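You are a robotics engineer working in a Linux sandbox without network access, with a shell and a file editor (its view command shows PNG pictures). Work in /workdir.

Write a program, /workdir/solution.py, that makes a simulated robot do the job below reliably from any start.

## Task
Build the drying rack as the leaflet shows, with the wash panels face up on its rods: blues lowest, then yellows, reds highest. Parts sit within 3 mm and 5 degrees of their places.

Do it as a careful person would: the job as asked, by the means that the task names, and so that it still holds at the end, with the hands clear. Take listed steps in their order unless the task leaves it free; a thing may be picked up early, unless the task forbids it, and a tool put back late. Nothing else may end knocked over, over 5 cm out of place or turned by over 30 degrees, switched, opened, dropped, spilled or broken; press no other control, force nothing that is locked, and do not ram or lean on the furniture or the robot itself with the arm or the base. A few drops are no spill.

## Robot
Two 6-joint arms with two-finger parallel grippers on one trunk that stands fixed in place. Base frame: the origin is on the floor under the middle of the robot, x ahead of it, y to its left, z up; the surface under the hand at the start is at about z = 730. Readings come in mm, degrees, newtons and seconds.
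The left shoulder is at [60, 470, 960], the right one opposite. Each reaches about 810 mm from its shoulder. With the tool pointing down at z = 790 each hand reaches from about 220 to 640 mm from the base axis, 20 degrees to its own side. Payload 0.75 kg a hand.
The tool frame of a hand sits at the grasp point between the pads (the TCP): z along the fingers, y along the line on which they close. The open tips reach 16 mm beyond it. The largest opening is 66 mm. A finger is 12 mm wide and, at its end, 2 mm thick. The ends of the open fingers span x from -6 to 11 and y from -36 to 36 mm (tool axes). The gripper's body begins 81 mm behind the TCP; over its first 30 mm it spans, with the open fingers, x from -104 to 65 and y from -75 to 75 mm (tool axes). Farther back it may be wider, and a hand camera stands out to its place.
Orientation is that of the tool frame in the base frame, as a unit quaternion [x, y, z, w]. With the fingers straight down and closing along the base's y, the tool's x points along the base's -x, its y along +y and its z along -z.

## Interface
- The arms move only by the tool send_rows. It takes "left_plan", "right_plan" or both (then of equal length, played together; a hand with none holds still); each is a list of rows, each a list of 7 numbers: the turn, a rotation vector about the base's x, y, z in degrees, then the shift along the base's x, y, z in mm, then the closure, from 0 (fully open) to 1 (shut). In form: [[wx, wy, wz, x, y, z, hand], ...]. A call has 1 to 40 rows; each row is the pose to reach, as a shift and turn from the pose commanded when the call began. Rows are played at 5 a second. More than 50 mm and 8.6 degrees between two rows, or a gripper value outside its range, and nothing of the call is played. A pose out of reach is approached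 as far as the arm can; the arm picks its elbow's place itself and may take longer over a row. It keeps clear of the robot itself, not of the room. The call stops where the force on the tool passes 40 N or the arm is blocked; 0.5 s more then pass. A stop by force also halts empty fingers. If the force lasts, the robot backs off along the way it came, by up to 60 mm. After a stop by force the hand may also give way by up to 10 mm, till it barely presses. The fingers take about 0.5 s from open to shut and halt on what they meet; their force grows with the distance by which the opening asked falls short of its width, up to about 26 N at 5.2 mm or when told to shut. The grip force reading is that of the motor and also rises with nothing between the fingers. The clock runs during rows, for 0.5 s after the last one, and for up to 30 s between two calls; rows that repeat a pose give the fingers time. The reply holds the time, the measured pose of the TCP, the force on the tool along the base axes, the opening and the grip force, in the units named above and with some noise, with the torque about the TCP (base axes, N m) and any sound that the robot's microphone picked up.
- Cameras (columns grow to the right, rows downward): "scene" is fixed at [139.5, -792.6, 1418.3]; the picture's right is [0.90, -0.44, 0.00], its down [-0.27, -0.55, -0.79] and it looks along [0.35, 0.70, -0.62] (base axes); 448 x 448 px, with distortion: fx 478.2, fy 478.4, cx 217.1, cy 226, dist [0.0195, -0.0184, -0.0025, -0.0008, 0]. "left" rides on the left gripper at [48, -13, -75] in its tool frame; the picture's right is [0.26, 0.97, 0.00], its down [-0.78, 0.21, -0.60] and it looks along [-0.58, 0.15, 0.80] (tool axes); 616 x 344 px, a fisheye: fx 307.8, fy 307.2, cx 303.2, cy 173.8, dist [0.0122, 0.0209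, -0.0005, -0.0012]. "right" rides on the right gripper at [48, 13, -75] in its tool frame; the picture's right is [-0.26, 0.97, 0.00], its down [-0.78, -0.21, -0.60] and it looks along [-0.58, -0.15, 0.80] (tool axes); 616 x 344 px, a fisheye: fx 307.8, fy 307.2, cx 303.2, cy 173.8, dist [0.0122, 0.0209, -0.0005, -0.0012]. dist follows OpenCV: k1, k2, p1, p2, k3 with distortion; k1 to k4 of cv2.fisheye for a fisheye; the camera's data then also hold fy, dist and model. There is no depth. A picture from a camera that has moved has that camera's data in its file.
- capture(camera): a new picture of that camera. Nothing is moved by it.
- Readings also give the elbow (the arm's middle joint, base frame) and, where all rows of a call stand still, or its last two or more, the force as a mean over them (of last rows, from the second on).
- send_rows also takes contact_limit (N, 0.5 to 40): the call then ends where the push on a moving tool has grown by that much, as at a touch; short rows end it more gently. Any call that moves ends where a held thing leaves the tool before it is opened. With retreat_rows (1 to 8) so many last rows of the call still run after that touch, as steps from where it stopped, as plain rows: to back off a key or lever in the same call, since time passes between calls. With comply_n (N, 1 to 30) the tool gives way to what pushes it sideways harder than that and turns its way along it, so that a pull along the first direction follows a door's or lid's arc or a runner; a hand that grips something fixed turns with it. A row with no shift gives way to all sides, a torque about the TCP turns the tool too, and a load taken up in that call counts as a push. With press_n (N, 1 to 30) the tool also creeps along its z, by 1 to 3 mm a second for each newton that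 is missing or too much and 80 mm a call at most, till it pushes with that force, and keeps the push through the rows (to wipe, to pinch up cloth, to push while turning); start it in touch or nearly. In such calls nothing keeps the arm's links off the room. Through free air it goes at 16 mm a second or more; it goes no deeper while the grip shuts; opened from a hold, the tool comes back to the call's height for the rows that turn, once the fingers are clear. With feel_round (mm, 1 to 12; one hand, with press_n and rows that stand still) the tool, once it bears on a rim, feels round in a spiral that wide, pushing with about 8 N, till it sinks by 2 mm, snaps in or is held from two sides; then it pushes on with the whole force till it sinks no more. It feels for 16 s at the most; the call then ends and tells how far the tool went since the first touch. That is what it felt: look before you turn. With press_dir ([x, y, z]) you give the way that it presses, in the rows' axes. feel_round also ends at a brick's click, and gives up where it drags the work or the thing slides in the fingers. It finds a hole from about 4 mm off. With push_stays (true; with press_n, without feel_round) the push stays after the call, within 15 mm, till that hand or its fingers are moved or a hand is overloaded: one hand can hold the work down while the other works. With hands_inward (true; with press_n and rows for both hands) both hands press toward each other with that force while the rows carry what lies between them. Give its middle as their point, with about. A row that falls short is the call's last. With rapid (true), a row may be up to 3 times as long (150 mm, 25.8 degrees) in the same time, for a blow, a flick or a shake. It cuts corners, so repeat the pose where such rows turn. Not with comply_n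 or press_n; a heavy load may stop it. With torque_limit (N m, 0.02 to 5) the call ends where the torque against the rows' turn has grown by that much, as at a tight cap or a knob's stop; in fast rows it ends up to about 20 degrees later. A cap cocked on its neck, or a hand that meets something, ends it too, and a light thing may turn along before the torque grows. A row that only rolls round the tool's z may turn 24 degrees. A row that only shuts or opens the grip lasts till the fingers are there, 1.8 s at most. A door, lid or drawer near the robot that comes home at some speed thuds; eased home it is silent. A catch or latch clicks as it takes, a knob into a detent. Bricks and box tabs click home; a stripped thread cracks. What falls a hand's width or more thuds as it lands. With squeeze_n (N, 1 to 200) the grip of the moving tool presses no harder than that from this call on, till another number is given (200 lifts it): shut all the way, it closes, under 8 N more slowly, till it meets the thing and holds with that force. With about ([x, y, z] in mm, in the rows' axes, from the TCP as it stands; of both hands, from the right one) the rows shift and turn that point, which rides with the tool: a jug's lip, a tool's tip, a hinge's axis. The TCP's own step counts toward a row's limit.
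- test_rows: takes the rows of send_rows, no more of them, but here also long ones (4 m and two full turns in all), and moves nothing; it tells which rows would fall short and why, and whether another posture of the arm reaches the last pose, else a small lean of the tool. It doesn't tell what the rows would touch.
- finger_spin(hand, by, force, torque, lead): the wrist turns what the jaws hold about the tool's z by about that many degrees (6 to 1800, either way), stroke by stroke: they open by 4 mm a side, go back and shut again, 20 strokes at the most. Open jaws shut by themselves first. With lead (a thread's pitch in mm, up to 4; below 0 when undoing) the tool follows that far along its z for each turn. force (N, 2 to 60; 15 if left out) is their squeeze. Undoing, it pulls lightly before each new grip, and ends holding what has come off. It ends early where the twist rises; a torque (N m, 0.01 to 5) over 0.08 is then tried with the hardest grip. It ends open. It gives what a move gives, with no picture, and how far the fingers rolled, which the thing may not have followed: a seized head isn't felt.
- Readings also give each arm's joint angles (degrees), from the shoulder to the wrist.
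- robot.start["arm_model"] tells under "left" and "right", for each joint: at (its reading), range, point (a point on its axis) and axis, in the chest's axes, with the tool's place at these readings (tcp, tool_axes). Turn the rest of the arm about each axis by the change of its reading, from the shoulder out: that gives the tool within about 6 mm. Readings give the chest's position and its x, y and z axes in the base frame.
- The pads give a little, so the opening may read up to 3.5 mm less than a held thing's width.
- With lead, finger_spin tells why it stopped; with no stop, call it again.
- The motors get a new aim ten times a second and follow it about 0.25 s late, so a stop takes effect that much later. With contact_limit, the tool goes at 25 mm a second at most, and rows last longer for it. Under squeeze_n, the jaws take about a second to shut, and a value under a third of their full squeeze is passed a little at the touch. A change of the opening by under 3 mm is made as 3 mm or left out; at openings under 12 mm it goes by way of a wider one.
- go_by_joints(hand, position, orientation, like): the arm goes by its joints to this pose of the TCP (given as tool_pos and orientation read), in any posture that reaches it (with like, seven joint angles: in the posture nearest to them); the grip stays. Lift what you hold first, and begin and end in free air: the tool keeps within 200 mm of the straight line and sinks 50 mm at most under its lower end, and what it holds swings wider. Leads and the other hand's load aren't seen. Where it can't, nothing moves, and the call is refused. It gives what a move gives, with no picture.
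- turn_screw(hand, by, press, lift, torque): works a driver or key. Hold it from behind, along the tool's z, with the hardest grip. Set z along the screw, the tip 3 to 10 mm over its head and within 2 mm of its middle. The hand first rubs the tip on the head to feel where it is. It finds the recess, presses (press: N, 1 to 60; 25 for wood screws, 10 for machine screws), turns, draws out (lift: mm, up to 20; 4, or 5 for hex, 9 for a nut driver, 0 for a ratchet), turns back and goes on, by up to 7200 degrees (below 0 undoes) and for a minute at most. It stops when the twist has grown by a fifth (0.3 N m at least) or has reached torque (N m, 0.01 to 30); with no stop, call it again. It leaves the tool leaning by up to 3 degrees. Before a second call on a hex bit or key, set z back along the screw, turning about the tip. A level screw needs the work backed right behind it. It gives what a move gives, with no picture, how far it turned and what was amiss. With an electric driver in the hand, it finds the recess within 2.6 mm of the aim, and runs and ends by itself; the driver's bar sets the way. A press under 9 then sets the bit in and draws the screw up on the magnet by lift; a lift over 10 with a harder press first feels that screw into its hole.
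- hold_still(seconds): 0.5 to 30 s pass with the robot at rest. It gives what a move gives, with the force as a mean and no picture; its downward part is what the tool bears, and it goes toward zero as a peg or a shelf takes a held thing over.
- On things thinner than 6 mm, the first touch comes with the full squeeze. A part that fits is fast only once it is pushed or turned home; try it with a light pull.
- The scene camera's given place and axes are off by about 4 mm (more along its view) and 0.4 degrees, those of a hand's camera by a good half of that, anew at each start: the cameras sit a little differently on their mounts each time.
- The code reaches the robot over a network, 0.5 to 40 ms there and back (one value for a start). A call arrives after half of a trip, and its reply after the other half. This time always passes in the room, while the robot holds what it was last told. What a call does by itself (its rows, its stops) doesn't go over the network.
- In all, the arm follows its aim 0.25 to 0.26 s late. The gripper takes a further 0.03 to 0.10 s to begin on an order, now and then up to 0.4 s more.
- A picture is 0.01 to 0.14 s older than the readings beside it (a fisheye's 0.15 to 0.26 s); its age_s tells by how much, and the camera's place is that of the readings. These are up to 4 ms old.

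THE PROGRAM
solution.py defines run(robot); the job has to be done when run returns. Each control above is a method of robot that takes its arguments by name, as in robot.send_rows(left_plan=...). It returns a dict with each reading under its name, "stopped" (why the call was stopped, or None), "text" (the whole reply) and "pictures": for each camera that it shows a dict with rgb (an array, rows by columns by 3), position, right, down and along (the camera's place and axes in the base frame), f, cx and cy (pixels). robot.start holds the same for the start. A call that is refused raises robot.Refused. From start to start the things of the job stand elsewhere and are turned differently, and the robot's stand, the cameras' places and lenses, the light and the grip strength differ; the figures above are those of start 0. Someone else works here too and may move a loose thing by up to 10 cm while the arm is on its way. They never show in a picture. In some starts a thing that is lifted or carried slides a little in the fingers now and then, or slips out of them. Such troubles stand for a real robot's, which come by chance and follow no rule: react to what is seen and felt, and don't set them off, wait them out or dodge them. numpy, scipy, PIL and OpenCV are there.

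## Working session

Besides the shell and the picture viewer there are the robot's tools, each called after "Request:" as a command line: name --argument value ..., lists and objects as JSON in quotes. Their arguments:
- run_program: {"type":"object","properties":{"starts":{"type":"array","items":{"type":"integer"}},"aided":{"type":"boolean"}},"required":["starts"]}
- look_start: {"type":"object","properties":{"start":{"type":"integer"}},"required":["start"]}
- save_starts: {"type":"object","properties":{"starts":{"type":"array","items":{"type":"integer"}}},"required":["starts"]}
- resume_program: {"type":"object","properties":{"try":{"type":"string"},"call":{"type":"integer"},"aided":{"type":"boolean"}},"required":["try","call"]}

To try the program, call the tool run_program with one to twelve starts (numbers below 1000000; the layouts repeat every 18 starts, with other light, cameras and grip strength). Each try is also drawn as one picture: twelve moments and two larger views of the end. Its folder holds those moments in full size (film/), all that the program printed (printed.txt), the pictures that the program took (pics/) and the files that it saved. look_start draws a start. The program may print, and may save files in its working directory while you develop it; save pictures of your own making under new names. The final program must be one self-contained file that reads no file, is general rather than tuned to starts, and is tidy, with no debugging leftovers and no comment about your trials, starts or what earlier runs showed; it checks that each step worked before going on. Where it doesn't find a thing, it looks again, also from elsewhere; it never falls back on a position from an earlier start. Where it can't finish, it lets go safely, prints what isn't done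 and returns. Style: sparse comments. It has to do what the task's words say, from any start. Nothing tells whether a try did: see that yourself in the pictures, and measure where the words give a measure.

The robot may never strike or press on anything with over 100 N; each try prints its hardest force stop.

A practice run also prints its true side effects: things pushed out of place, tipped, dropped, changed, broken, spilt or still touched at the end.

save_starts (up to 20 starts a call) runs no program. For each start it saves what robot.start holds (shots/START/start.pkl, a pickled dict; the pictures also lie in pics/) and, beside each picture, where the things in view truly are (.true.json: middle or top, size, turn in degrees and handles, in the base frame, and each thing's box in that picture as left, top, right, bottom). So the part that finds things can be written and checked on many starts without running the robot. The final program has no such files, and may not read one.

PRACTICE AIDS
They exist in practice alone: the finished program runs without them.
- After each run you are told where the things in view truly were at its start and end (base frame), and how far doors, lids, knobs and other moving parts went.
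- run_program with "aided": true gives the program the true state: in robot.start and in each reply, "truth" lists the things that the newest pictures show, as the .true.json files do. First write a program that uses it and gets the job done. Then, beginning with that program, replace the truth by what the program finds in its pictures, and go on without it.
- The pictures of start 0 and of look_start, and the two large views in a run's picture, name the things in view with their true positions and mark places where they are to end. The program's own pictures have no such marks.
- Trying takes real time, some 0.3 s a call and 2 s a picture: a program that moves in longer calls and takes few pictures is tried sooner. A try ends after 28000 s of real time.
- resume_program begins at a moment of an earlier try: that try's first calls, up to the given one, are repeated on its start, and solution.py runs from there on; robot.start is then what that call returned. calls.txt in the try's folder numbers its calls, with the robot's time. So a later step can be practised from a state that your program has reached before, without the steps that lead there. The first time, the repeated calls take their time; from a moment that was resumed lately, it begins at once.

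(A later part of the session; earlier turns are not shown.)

```bash
cd /workdir && wc -l s/*.py && ls runs | tail -8
```

```text
   91 s/a_geo.py
   48 s/b_kin.py
  139 s/c_shapes.py
  237 s/d_view.py
  231 s/e_find.py
  137 s/f_arm.py
  163 s/g_plan.py
  216 s/h_table.py
  630 s/i_build.py
 1892 total
024_start66
024_start67
025_start68
025_start69
025_start70
025_start71
025_start72
025_start73
```

```bash
cd /workdir && cat s/i_build.py
```

```text
# ---------------------------------------------------------------- the job

# Tool poses of the left hand for the first look: x, y, z, yaw, tilt, lean. The right hand mirrors them.
SURVEY = np.array([(340, 140, 970, 0, 0, 0), (420, 120, 930, 0, -18, 0), (430, 150, 930, -60, -5, 0),
                   (400, 70, 910, -10, 20, 15), (330, 170, 920, -90, -15, 0), (300, 60, 920, 20, -20, -15),
                   (320, 280, 920, 0, -22, 0), (480, 260, 920, -10, -20, 0), (400, 280, 920, 65, -5, 0),
                   (460, 440, 920, 0, -18, 0), (310, 460, 930, 10, -10, 10), (480, 430, 920, -75, 10, 0)])
PARK = np.array([300, 330, 970, 0, 0, 0])
# Parts are let go this high above their places: the soft arm would shake the rack if it touched it.
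FALL = {SIDE: PEG_HEIGHT + 4.5, CAP: PEG_HEIGHT + 4.5, ROD: NOTCH_DEPTH + 2, PANEL: 4.5}
# The axes along which nothing guides a part, and where to aim next if it misses the pegs.
LOOSE = {SIDE: np.zeros(3), CAP: np.zeros(3), ROD: Y, PANEL: X + Y}
DITHER = np.array([0 * X, 0 * X, 1.5 * X, -1.5 * X, 3 * X, -3 * X])


def mirrored(arm, row):
    x, y, z, *turn = row * [1, arm.side, 1, arm.side, 1, arm.side]
    return hand_pose((x, y, z), *turn)


class Slot:
    """A place on the rack, in the base's frame."""

    def __init__(self, shape, x, y, z, yaw=0, colour=None, below=None):
        self.shape, self.local, self.colour, self.below = shape, pose((x, y, z), rot(Z * yaw)), colour, below

    def __str__(self):
        x, y, z = self.local[:3, 3]
        where = ('far' if x > 0 else 'near') if self.shape is ROD else 'left' if y > 0 else 'right'
        return f'the {where} {self.colour + " " if self.colour else ""}{self.shape.name}, {z:.0f} mm up'

    def takes(self, part):
        return part.shape is self.shape and part.colour == self.colour

    def miss(self, local):
        """How far a pose in the base's frame is from this place."""
        if self.shape is ROD:
            axis = local[:3, 0] * np.sign(local[1, 0])
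            return np.r_[local[:3, 3] - self.local[:3, 3], angle(Y, axis) * unit(np.cross(Y, axis))]
        return min((gap(T, self.local) for T in local @ symmetries(self.shape)), key=lambda d: norm(d[3:]))

    def fits(self, local, leeway):
        miss = self.miss(local)
        loose = miss[:3] * LOOSE[self.shape]
        return norm(loose) < leeway and norm(miss[:2] - loose[:2]) < 4 and abs(miss[2]) < 2.2 and norm(miss[3:5]) < 2 and abs(miss[5]) < 3.5


def leaflet_steps():
    steps, stacks = [], [None, None]
    for level, colours in enumerate((('ultramarine', 'phthalo'), ('gamboge', 'lemon'), ('scarlet', 'rose'), None)):
        floor = BASE_HEIGHT + level * SIDE_HEIGHT
        stacks = [Slot(SIDE if colours else CAP, 0, y, floor, below=below) for y, below in zip((STACK_Y, -STACK_Y), stacks)]
        steps.append(stacks)
        if colours:
            axis = floor + SIDE_HEIGHT - NOTCH_DEPTH + ROD_RADIUS
            steps.append([Slot(ROD, x, 0, axis, 90) for x in (NOTCH_X, -NOTCH_X)])
            steps.append([Slot(PANEL, 0, y, axis + ROD_RADIUS, colour=c) for y, c in zip((PANEL_Y, -PANEL_Y), colours)])
    return steps


class Stuck(Exception):
    """The job can't go on."""


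class Builder:
    def __init__(self, robot):
        self.arms = [Arm(robot, 'left', 1), Arm(robot, 'right', -1)]
        self.table, self.steps = Table(self.arms), leaflet_steps()
        self.slots = [slot for step in self.steps for slot in step]
        self.move, self.lost = None, []

    # ------------------------------------------------------------ moving

    def outline(self, arm):
        hand = hand_points(round(arm.opening))
        return np.vstack([hand, apply(arm.load.local, arm.load.shape.skin)]) if arm.load else hand

    def above(self, arm, T, margin=Terrain.TRAVEL, points=None):
        """The lowest pose from T upward that keeps this margin."""
        room = self.table.terrain().room(T[None], self.outline(arm) if points is None else points)[0, margin]
        return arm.within_reach(raised(T, max(0, -room)))

    def travel(self, arm, T):
        """Up, across as low as is safe, and down; the other arm makes way first."""
        for other in self.arms:
            if other is not arm and norm(gap(other.meant, mirrored(other, PARK))) > 20:
                self.cross(other, mirrored(other, PARK))
        self.cross(arm, T)

    def cross(self, arm, T):
        start, terrain, points = arm.meant, self.table.terrain(), self.outline(arm)
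        for extra in range(0, 200, 10):
            height = max(start[2, 3], T[2, 3]) + extra
            a, b = (arm.within_reach(raised(P, height - P[2, 3])) for P in (start, T))
            path = arm.arc(arm.joints(a), arm.joints(b), 10)
            if terrain.room(np.array([arm.pose_at(q) for q in path]), points)[:, Terrain.TRAVEL].min() >= 0 or height > 990:
                break
        up = arm.line(start, a, 25) + [arm.joints(a)] if height > start[2, 3] + 3 else []
        down = [path[-1]] + arm.line(b, T, 22) if height > T[2, 3] + 3 else []
        arm.play(up + arm.arc(arm.joints(a), path[-1], 30) + down + [arm.joints(T)] * 2)
        arm.learn()

    # ------------------------------------------------------------ looking

    def survey(self, rows):
        views = []
        for arm in self.arms:
            for row in rows:
                self.travel(arm, self.above(arm, mirrored(arm, row)))
                views.append(self.table.picture(arm))
        return views

    def look_at(self, point, earlier, square_to=None):
        """A picture of this point, from another direction than the earlier views, and square to an axis if one is given."""
        terrain, found, yaws = self.table.terrain(), [], range(-120, 121, 30) if square_to is None else range(-48, 49, 6)
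        seen_from = np.array([view.camera()[:3, 3] - point for view in earlier] or [-Z])
        screens = [thing for thing in self.table.things if thing.holder not in self.arms
                   and not inside(apply(inv(thing.T), point), thing.shape.body, 3).any()]
        for arm in [arm for arm in self.arms if arm.load] or self.arms:
            lens = LENS * [1, arm.side, 1]
            poses = np.array([hand_pose(point, yaw, tilt) @ pose(unit(lens) * far - lens)
                              for yaw, tilt, far in grid(yaws, range(-28, 22, 7), (160, 190, 240, 290))])
            cost = arm.strain(poses) + np.where(terrain.room(poses, self.outline(arm))[:, Terrain.TRAVEL] < 0, np.inf, 0)
            eyes = apply(poses, [lens])[:, 0] - point
            cost += np.maximum(norm(eyes, axis=1), 190 if square_to is None else 0) / 25 + angle(eyes, Z) / 15
            cost += np.maximum(0, 40 - angle(eyes[:, None], seen_from).min(1)) / 3 + norm(poses[:, :3, 3] - arm.T[:3, 3], axis=1) / 200
            cost += 4 * sum(hidden(None, point + X * dx, eyes + point, screens) for dx in (-4, 0, 4))
            cost += 0 if square_to is None else np.abs(angle(eyes, square_to) - 88) / 1.5
            found.append((cost.min(), arm, poses[cost.argmin()]))
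        cost, arm, T = min(found, key=lambda entry: entry[0])
        if not np.isfinite(cost):
            return []
        self.travel(arm, T)
        return [self.look(arm)]

    def look(self, arm):
        view = self.table.picture(arm)
        self.table.align(view)
        log('  look', view.number, arm.name, view.slack, self.table.base.offset[[0, 1, 5]], *['%s%d/%d' % (t.shape.name[0], 100 * s @ c / c.sum(), c.sum()) for t in self.table.things for s, c in [support(t, [view], self.table.things)] if c.sum() > 20])  # dev
        VIEWS.append((view, [(t, t.local, t.holder) for t in self.table.things]))  # dev
        return view

    def take_stock(self):
        table = self.table
        for attempt in range(3):
            views = self.survey(SURVEY + np.array([12, -12, 8, 8, 0, 0]) * attempt)
            if table.calibrate(views):
                break
        else:
            raise Stuck('the base was not found')
        doubtful = table.find_all(views, table.area())
        table.refine(views)
        table.find_leaflet(views)
        for arm in self.arms:
            arm.blur = 1.2
        for _ in range(2):
            for point in doubtful:
                views += self.look_at(point, views[-2:])
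            doubtful = table.find_all(views, table.area())
        table.name_panels(views)
        table.note_stands()

    def search(self, shape, point):
        """Looks for a missing part at this point, then around it, then everywhere; says whether it turned up."""
        table, views, places = self.table, [], [point, point, point]
        log('search', shape.name, point)  # dev
        for turn, radius in enumerate((150, 230, 230, 1000)):
            area = np.clip(point[:2] + [[-radius], [radius]], *table.area())
            for place in places if turn < 3 else []:
                views += self.look_at(place, views)
            views += self.survey(SURVEY) if turn == 3 else []
            if turn == 1:
                for part in self.near(point, loose_only=True):
                    if self.seen(part, views) is False:
                        self.lose(part)
            count = len(table.things)
            places = table.find(shape, views, area, True) if views else []
            SEARCHES.append((len(REC), shape, area, list(views), [(t.shape, t.T) for t in table.things[:count]]))  # dev
            for part in table.things[count:]:
                table.name_panels(views)
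                neighbours = dict.fromkeys(self.near(point) + self.near(part.middle))
                self.inspect(part, [other for other in neighbours if other is not part], views[-3:])
            if len(table.things) > count:
                return True
            places += [point * [1, 1, 0] + Z * MAT_Z + rot(Z * (a + 45 * turn)) @ X * 90 for a in (0, 120, 240)]
        return False

    def near(self, point, loose_only=False):
        """The parts around a point that a falling thing may have hit."""
        exposed = [] if loose_only else self.exposed()
        return [part for part in self.table.things[2:] if (part in exposed or not self.slot_of(part))
                and norm((apply(part.T, part.shape.skin) - point)[:, :2], axis=1).min() < 80]

    def lose(self, part):
        self.table.things.remove(part)
        self.lost.append((part.shape, part.middle))

    def seen(self, part, views):
        """Refits a part if the views bear it out; None if they show too little of it."""
        start, things, offset = part.local, self.table.things, 0
        if part.shape is ROD and part.holder:
            centred = shifted(start, -Y * start[1, 3])
            offset = rod_offset(part.holder.T @ centred, views, [thing for thing in things if thing is not part])
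            fit(part, [start if offset is None else centred @ pose(X * offset)], IN_NOTCH, views, things)
        elif fit(part, [start], RESTING, views, things).min() < 0.65:
            starts = [shifted(start, d) for d in grid((0, -4, 4), (0, -4, 4), [0])]
            fit(part, starts + (on_pegs(start) if part in self.table.rack() else []), RESTING, views, things)
        if part.shape is CAP and len(views) > 1 and not self.slot_of(part):
            fit_roll(part, views, things)
        verdict = True if part.shape is ROD and part.holder and self.table.pinned(part) else borne_out([part], views, things)
        verdict = None if verdict and offset is None else verdict
        log('  seen', part.shape.name, verdict, 100 * support(part, views, things)[0], support(part, views, things)[1], gap(part.local, start), part.local[:3, 3])  # dev
        if not verdict:
            part.local = start
        elif not part.holder:
            self.table.lift_out(part)
        return verdict

    def check_base(self, views):
        """Finds the base again if it has been moved; says whether it was in its place."""
        table, fresh = self.table, []
        if borne_out(table.rack(), views, table.things) is not False:
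            return True
        log('base amiss')  # dev
        for turn in range(6):
            fresh += self.look_at(table.base.middle + rot(Z * 72 * turn) @ X * 70 * (turn > 0), fresh)
            if turn and table.find_base(fresh, table.rack() if turn < 4 else [table.base]):
                return False
        raise Stuck('the base was lost')

    def inspect(self, part, neighbours=(), views=()):
        """Checks where a part is and that its neighbours have stayed, from more sides while there is doubt."""
        table, views, doubtful = self.table, list(views), [part, *neighbours]
        for turn in range(3):
            first, earlier = doubtful[0], list(views)
            if first.shape is ROD:
                for outward in (-first.T[:3, 0], first.T[:3, 0]):
                    views += self.look_at(first.middle + outward * 103, earlier, outward)
            else:
                views += self.look_at(first.middle, earlier)
            if not self.check_base(views):
                views = self.look_at(first.middle, [])
            if part.holder:
                table.align_to_rack(views, first)
            verdicts = {other: self.seen(other, views) for other in doubtful}
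            doubtful = [other for other, verdict in verdicts.items()
                        if verdict is False or not self.slot_of(other) and (other.holder and turn == 0 or other.shape is CAP and len(views) < 2)
                        or verdict is None and (other is part or other.shape is ROD and part.shape in (PANEL, ROD))]
            if not doubtful:
                return
        for other in doubtful:
            if verdicts[other] is False:
                self.lose(other)

    def measure_load(self, move, view):
        """Refits the held part, which may have slid down or swung between the pads."""
        part, things = move.part, self.table.things
        if part.shape is ROD:
            return
        start, (down, doubt) = part.local, move.play()
        shares = fit(part, [move.held], doubt, [view], things, (4, 3, 2))
        if shares[support(part, [view], things)[1] > 12].min(initial=1) < 0.72:
            starts = [shifted(about(PADS, Y * pitch) @ move.held, down * drop) for drop, pitch in grid((0, 3, 6, 9), (0, -5, 5, -11, 11))]
            shares = fit(part, [part.local, start] + starts, doubt, [view], things, (7, 5, 4, 3, 2))
            if borne_out([part], [view], things) is not True:
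                part.local = start
        log('  in hand', 100 * shares, support(part, [view], self.table.things)[1], gap(move.arm.T @ part.local, move.arm.T @ move.held))  # dev

    def measure_shift(self, move, view):
        """How far the part sits along the fingers from where it was meant to: it may have been moved just before the grip."""
        part, things = move.part, self.table.things
        if part.shape is ROD:
            return 0
        start, plain = part.local, evidence(part, [view], things)
        starts = [move.held @ pose(X * (apply(inv(move.held), PADS)[0, 0] - x)) for x in span(part.shape.low[0], part.shape.high[0], 4)]
< truncated lines 276-355 >
...ct else 9):
                break
        log('  to', final, cost, T[:3, 3])  # dev
        return (release @ inv(move.part.local), T, final) if np.isfinite(cost) else (*move.origin, False)

    def hover(self, arm, tool, tolerance):
        """Settles at a pose, after a trial a little higher up; says whether the hand came close to it."""
        self.travel(arm, raised(tool, 20))
        arm.settle(raised(tool, 5), 4)
        arm.settle(tool, tolerance)
        return norm(gap(tool, arm.T)[:3]) < 3

    def set_down(self, arm, tool):
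        self.hover(arm, self.above(arm, tool, Terrain.SWAY), 1.5)
        arm.slide(self.above(arm, tool, Terrain.TOUCH, hand_points(round(arm.opening) + 8)), 5)

    def put_back(self, move):
        self.set_down(move.arm, move.origin[0])
        self.release(move.arm, move.grasp.opening)
        move.part.set(move.origin[1])

    def drop_onto_pegs(self, move, T):
        """Lets the part fall between barely opened fingers; takes it up again if it has stayed on the pegs."""
        arm, part = move.arm, move.part
        arm.grip(move.grasp.width + 4.5, 4)
        view, before = self.look(arm), part.T
        starts = [T] + on_pegs(raised(before, gap(T, before)[2]))
        fit(part, [inv(arm.T) @ start for start in starts], (1.5, 1, 1, 1, 1, 1), [view], self.table.things, (7, 5, 4, 3, 2))
        log('  caged', gap(part.T, T), 100 * support(part, [view], self.table.things)[0], support(part, [view], self.table.things)[1])  # dev
        if gap(part.T, T)[2] < 3:
            return True
        stands = part.T
        arm.slide(raised(arm.meant, gap(stands, before)[2]), 3)
        part.local = inv(arm.T) @ stands
        return not self.lift(move)

    def put(self, move):
        """Brings the held part to its slot, or to a berth: on the way, or if it won't go in."""
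        arm, part, shape = move.arm, move.part, move.part.shape
        for attempt in range(len(DITHER) + 1):
            move.slot = move.slot if attempt < len(DITHER) and not move.rolled() else None
            self.travel(arm, self.above(arm, self.destination(move)[0] @ pose(SIGHT * -100)))
            view = self.look(arm)
            self.measure_load(move, view)
            self.check_base([view])
            tool, T, final = self.destination(move)
            if not final:
                self.set_down(arm, raised(tool, FALL[PANEL] * (T[2, 3] > MAT_Z + SIDE_HEIGHT)))
                break
            # A panel runs on a little the way that tilted fingers point.
            lead = 1.2 * tool[:3, 2] / tool[2, 2] * (X + Y) if shape is PANEL else DITHER[attempt] * (shape is not ROD)
            if not self.hover(arm, shifted(tool, lead + Z * FALL[shape]), 0.65):
                continue
            log('  put', gap(part.T, T))  # dev
            if LOOSE[shape].any() or self.drop_onto_pegs(move, T):
                T = shifted(T, (gap(part.T, T)[:3] - lead) * LOOSE[shape])
                break
        self.release(arm, move.grasp.opening)
        neighbours = self.exposed() if final else []
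        part.set(T, self.table.base if final else None)
        part.leeway, part.tries = LEEWAY[shape] - max(0, 0.5 - 0.2 * part.tries), part.tries + final
        self.inspect(part, [other for other in neighbours if other is not part])
        log('  placed', move.slot.miss(inv(self.table.base.T) @ part.T) if final else part.middle)  # dev

    def push_pose(self, rod, end, narrow):
        """The best cost, arm and pose from which an opening finger brings this end of a rod to its place."""
        target, found = rod.holder.T @ pose(rod.local[:3, 3] * [1, 0, 1] + end * ROD.high[0] * Y), []
        turns = np.array([pose(R=rot(-Y * tilt) @ rot(-X * end * lean) @ DOWN) for tilt, lean in grid(span(-10, 50, 10), span(26, 46, 5))])
        for arm, distance in itertools.product(self.arms, (15, 10, 6)):
            opening = min(round(narrow + 2.3 * (abs(rod.local[1, 3]) + distance)), 56)
            poses = target @ turns @ pose(Z * 1.5 - TIP + end * (opening / 2 + 2) * Y)
            cost = awkwardness(arm, poses @ pose(end * 4 * Y), opening - 8, self.table.terrain(rod)) + 30 / distance
            found.append((cost.min(), arm, poses[cost.argmin()]))
        return min(found, key=lambda entry: entry[0])

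    def push_rod(self, rod, slot):
        """Slides a rod back along its notches with the back of an opening finger, which is steadier than the arm."""
        base, narrow = self.table.base, 13
        offset = slot.miss(inv(base.T) @ rod.T)[1]
        rod.set(base.T @ shifted(slot.local, Y * offset), base)
        end = np.sign(offset)
        cost, arm, T = self.push_pose(rod, end, narrow)
        log('push', str(slot), offset, cost, arm.name)  # dev
        if not np.isfinite(cost) or rod.tries > 8:
            rod.leeway = 2.7
            return False
        hover, arm.asked, rod.tries = self.above(arm, T, Terrain.SWAY, hand_points(narrow)), narrow, rod.tries + 1
        self.travel(arm, self.above(arm, hover, points=hand_points(WIDE)))
        reached = self.reach_down(arm, hover, T, 0.8)
        if reached:
            self.look(arm)
            shut, wide = end * apply(inv(base.T) @ arm.T, TIP - end * np.outer([2, 2 + WIDE / 2], Y))[:, 1] - ROD.high[0] - arm.overrun
            for short in np.arange(int(abs(offset) / 1.4), -1, -1) * 3.2:
                arm.grip(WIDE * shut / (shut - wide) - short, 2)
            log('  pushed', arm.asked, arm.opening, gap(arm.T, T))  # dev
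            rod.local = slot.local
        self.release(arm, narrow)
        self.inspect(rod, [part for part in self.exposed() if part.shape in (ROD, PANEL) and part is not rod])
        arm.overrun -= reached * np.clip(0.6 * end * rod.local[1, 3], -1, 1.5)
        log('  rod at', rod.local[1, 3])  # dev
        return True

    def recover(self, arm, move):
        """After a stop: puts down what is still held, or finds what has fallen and checks what it may have hit."""
        part, table = arm.load, self.table
        if part and arm.opening > move.grasp.width - 5:
            arm.slide(arm.within_reach(raised(arm.T, 30)), 8)
        else:
            self.release(arm, max(arm.opening, 30))
        if move and move.arm.load:
            self.put(move)
        elif part:
            floor = np.median(table.terrain(part).under(apply(part.T, part.shape.skin))[:, 0])
            part.set(raised(part.T, floor + 10 - part.middle[2]))
            self.lose(part)

    # ------------------------------------------------------------ deciding

    def slot_of(self, part):
        local = inv(self.table.base.T) @ part.T
        return next((slot for slot in self.slots if slot.takes(part) and slot.fits(local, part.leeway)), None)

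    def filled(self):
        """The parts that sit in their slots, by slot."""
        slots = {self.slot_of(part): part for part in self.table.things[2:] if part.holder not in self.arms}
        return {slot: slots[slot] for slot in self.slots if slot in slots}

    def exposed(self):
        return list(self.filled().values())[-4:]

    def goal(self, slot):
        below = self.filled().get(slot.below)
        return below.T @ pose(Z * SIDE_HEIGHT) if below else self.table.base.T @ slot.local

    def plan(self, parts, slot, with_berths, start):
        table, shape, berths = self.table, parts[0].shape, []
        terrain = table.terrain(parts[0] if slot and len(parts) == 1 else None)
        tipping = shape is CAP and start[2, 2] < 0.7
        if with_berths:
            yaws = range(-60, 61, 15) if shape is PANEL else range(0, 360, 30) if tipping else range(0, 180, 15)
            # To tip a cap the hand leans so far that its body has room only beside the mat.
            berths += table.berths(shape, terrain, bool(slot), UPRIGHT, yaws, tipping)
            if shape is SIDE or tipping:
                lying = table.berths(shape, terrain, bool(slot), LYING, range(0, 360, 30), tipping)
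                berths += [(T, penalty + 40 * tipping) for T, penalty in lying[::2 - tipping]]
            if slot and shape is PANEL:
                berths += table.perches(slot.local[2, 3], terrain)
            berths += [(self.goal(other), 0) for step in self.steps if slot in step and shape is ROD
                       for other in step if other is not slot and other not in self.filled()]
        berths = [(T, penalty) for T, penalty in berths if slot or norm((T - start)[:2, 3]) > 110]
        if not berths and not slot:
            raise Stuck('no free place on the mat')
        return Plan(self.arms, shape, self.goal(slot) if slot else None, berths, terrain, tipping)

    def next_move(self, step):
        """The slot to work on and the parts that may go there; a stray part on the rack goes first."""
        table, filled = self.table, self.filled()
        for slot, part in filled.items():
            part.set(table.base.T @ nudged(slot.local, slot.miss(inv(table.base.T) @ part.T) * [1, 1, 0, 0, 0, 1]), table.base)
            part.leeway = max(part.leeway, LEEWAY[part.shape])
        due = self.slots[:self.slots.index(step[-1]) + 1]
        strays = [part for part in table.things[2:] if table.on_rack(part) and self.slot_of(part) not in due]
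        waiting = [slot for slot in step if slot not in filled]
        if strays:
            part = max(strays, key=lambda part: part.middle[2])
            free = [slot for slot in waiting if slot.takes(part) and not any(
                inside(apply(inv(self.goal(slot)) @ other.T, other.shape.skin), slot.shape.body, 2).any()
                for other in strays if other is not part)]
            return min(free, key=lambda slot: norm(self.goal(slot)[:3, 3] - part.middle), default=None), [part]
        slot = waiting[0]
        taken = [filled.get(other) for other in self.slots[:self.slots.index(slot)]]
        return slot, [part for part in table.things[2:] if slot.takes(part) and part not in taken]

    def choose(self, slot, parts, avoid):
        """The easiest move, if any, that brings one of these parts toward the slot, or with no slot out of the way."""
        parts = [part for part in parts if not self.table.pinned(part)]
        if not parts:
            return None
        if parts[0].shape is CAP:
            parts = [part for part in parts if part.T[2, 2] > 0.7] or parts
        for berths in (False, True) if slot else (True,):
            plan = self.plan(parts, slot, berths, parts[0].T)
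            # The parts nearest to the rack go first, to leave room around it.
            cost, move = min((plan.pick(part, self.table.terrain(part), avoid) for part in parts),
                             key=lambda entry: entry[0] + min(norm(entry[1].part.middle - self.table.base.middle), 270) / 25)
            if cost < 16:
                break
        move.slot = slot
        log('plan', str(slot), cost, move.direct, move.arm.name, 'from', move.part.middle, 'grasp', gap(move.grasp.pose, pose(R=DOWN)), move.grasp.opening)  # dev
        return move if np.isfinite(cost) else None

    def make_room(self, parts, avoid):
        """A move that clears away something that hems these parts in."""
        movable = [other for other in self.table.things[2:] if not self.slot_of(other)] + self.exposed()[-1:]
        points = np.vstack([apply(part.T, part.shape.skin) for part in parts])
        distances = {other: norm(apply(other.T, other.shape.skin)[:, None] - points, axis=2).min()
                     for other in movable if other not in parts}
        for other in sorted(distances, key=distances.get)[:3]:
            if distances[other] < 60 and (move := self.choose(None, [other], avoid)):
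                return move
        raise Stuck(f'a {parts[0].shape.name} is out of reach')

    def advance(self, step, avoid):
        """Finds what is missing, or else makes one move."""
        if self.lost:
            shape, point = self.lost.pop(0)
            if len(self.table.parts(shape)) < PARTS[shape]:
                self.search(shape, point)
            return
        for rod, slot in itertools.product(self.table.parts(ROD), self.slots):
            slid = slot.takes(rod) and slot not in self.filled() and slot.fits(inv(self.table.base.T) @ rod.T, 12)
            if slid and (self.push_rod(rod, slot) or slot in self.filled()):
                return
        slot, parts = self.next_move(step)
        if not parts:
            if not self.search(slot.shape, self.table.base.middle):
                raise Stuck(f'a {slot.shape.name} was not found')
            return
        move = self.move = self.choose(slot, parts, avoid) or self.make_room(parts, avoid)
        avoid.append((move.arm, move.grasp))
        if not self.pick(move):
            return
        view = self.look(move.arm)
        self.measure_load(move, view)
        if (self.measure_shift(move, view) > 6 or move.rolled()) and len(avoid) < 4:
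            self.put_back(move)
            self.inspect(move.part)
        else:
            self.put(move)
            if norm(move.part.T[:3, 3] - move.origin[1][:3, 3]) > 8:
                avoid.clear()

    def build(self):
        self.take_stock()
        rounds, avoid, stopped, unchecked = {}, [], None, [step for step in self.steps if step[0].shape is ROD]
        while (step := next((step for step in self.steps if not self.filled().keys() >= set(step)), None)) or unchecked:
            current = (step or unchecked[0])[0]
            rounds[current] = rounds.get(current, 0) + 1
            if rounds[current] > 30:
                raise Stuck('the parts would not sit')
            try:
                if stopped:
                    self.recover(stopped, self.move)
                    stopped = None
                elif step:
                    self.advance(step, avoid)
                else:
                    # The rods slide easily, so they are measured once more at the end.
                    first, *others = [self.filled()[slot] for slot in unchecked.pop(0)]
                    self.inspect(first, others)
            except Halted as halt:
                stopped = halt.arm

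    def finish(self):
        """Puts back what is still held, and takes the hands away."""
        for arm in self.arms:
            for attempt in range(3):
                try:
                    if arm.load and arm.opening > 3:
                        self.put_back(self.move)
                    if arm.load:
                        self.release(arm, self.move.grasp.opening)
                    self.cross(arm, mirrored(arm, PARK))
                    break
                except Halted:
                    continue


def run(robot):
    builder = Builder(robot)
    try:
        builder.build()
    except (Stuck, Halted, robot.Refused) as reason:
        filled = builder.filled() if builder.table.base else {}
        print(f'Stopped: {reason}. Not in place:', '; '.join(str(slot) for slot in builder.slots if slot not in filled))
    builder.finish()
```

```bash
cd /workdir && sed -n 272,358p s/i_build.py
```

```text
        if part.shape is ROD:
            return 0
        start, plain = part.local, evidence(part, [view], things)
        starts = [move.held @ pose(X * (apply(inv(move.held), PADS)[0, 0] - x)) for x in span(part.shape.low[0], part.shape.high[0], 4)]
        shares = fit(part, [start] + starts, move.play(2)[1], [view], things, (4, 3, 2))
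        shift = (inv(move.held) @ part.local)[0, 3]
        log('  scan', shift, evidence(part, [view], things) - plain, 100 * shares)  # dev
        if evidence(part, [view], things) < plain + min(5 + abs(shift) / 2, 10) or shares.min() < 0.48:
            part.local, shift = start, 0
        move.held, move.origin = move.held @ pose(X * shift), (move.origin[0], move.origin[1] @ pose(X * shift))
        return abs(shift)

    # ------------------------------------------------------------ handling

    def pick(self, move):
        arm, part, grasp = move.arm, move.part, move.grasp
        part.local = part.local @ move.symmetry
        self.travel(arm, self.above(arm, raised(part.T @ move.lean @ grasp.pose @ pose(Z * -25), 40)))
        before, view = part.T, self.look(arm)
        if not self.seen(part, [view]):
            self.inspect(part)
        if part not in self.table.things or norm(gap(part.T, before)) > 4:
            return False
        T = raised(part.T @ move.lean @ grasp.pose, -grasp.press)
        arm.asked = grasp.opening
        top = apply(part.T, part.shape.body.reshape(-1, 3))[:, 2].max()
        hover = raised(T, max(self.above(arm, T, Terrain.SWAY, hand_points(grasp.opening))[2, 3] - T[2, 3], top + 3 - apply(T, TIP)[0, 2]))
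        self.travel(arm, raised(hover, 15))
        if self.reach_down(arm, hover, T, grasp.leeway):
            move.origin = arm.T, part.T
            if self.lift(move):
                return True
        self.release(arm, grasp.opening)
        return False

    def lift(self, move):
        """Shuts the fingers and lifts the part, if it is between them."""
        arm, part, grasp = move.arm, move.part, move.grasp
        arm.grip(0, 5)
        log('  gripped', arm.opening, gap(part.T @ grasp.pose, arm.T))  # dev
        if not -4.5 < arm.opening - grasp.width < 2:
            return False
        # The pads centre the part and square it to the hand.
        contact = grasp.contact
        nominal = inv(grasp.pose) @ contact
        shift = gap(inv(arm.T) @ part.T @ contact, nominal) * [1, 0, 1, 0, 1, 0]
        move.held = nudged(nominal, shift) @ inv(contact)
        part.holder, part.local, arm.load = arm, move.held, part
        arm.slide(arm.within_reach(raised(arm.T, 30)), 8)
        return True

    def reach_down(self, arm, hover, T, tolerance):
        """Lowers the open fingers to T; says whether they got there."""
        lead = np.zeros(3)
        for attempt in range(4):
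            arm.settle(shifted(hover, lead * [1, 1, 0]), 1.3 * tolerance)
            arm.slide(shifted(T, lead), 6)
            miss = gap(T, arm.T)[:3]
            log('  down', gap(T, arm.T))  # dev
            if norm(miss) < tolerance * (2.7 + 0.3 * attempt):
                return True
            lead = np.clip(lead + 0.7 * miss, -4, 4)
            arm.slide(hover, 8)
            if norm(miss) > 8:
                break
        return False

    def release(self, arm, opening):
        part, arm.load = arm.load, None
        if part:
            part.set(part.T)
            part.since = self.table.pictures + 1
        arm.grip(opening, 4)
        if abs(arm.T[2, 1]) > 0.75:
            arm.slide(arm.meant @ pose(Z * -20), 4)
        arm.slide(arm.within_reach(raised(arm.meant, 28)), 8)
        self.cross(arm, self.above(arm, arm.meant, points=hand_points(WIDE)))
        arm.asked = WIDE

    def destination(self, move):
        """The tool's pose at the held part's next place, that place, and whether it is its slot."""
        for berths in (False, True) if move.slot else (True,):
            cost, release, T, final = self.plan([move.part], move.slot, berths, move.origin[1]).put(move)
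            if cost < (25 if move.direct else 9):
                break
        log('  to', final, cost, T[:3, 3])  # dev
        return (release @ inv(move.part.local), T, final) if np.isfinite(cost) else (*move.origin, False)
```

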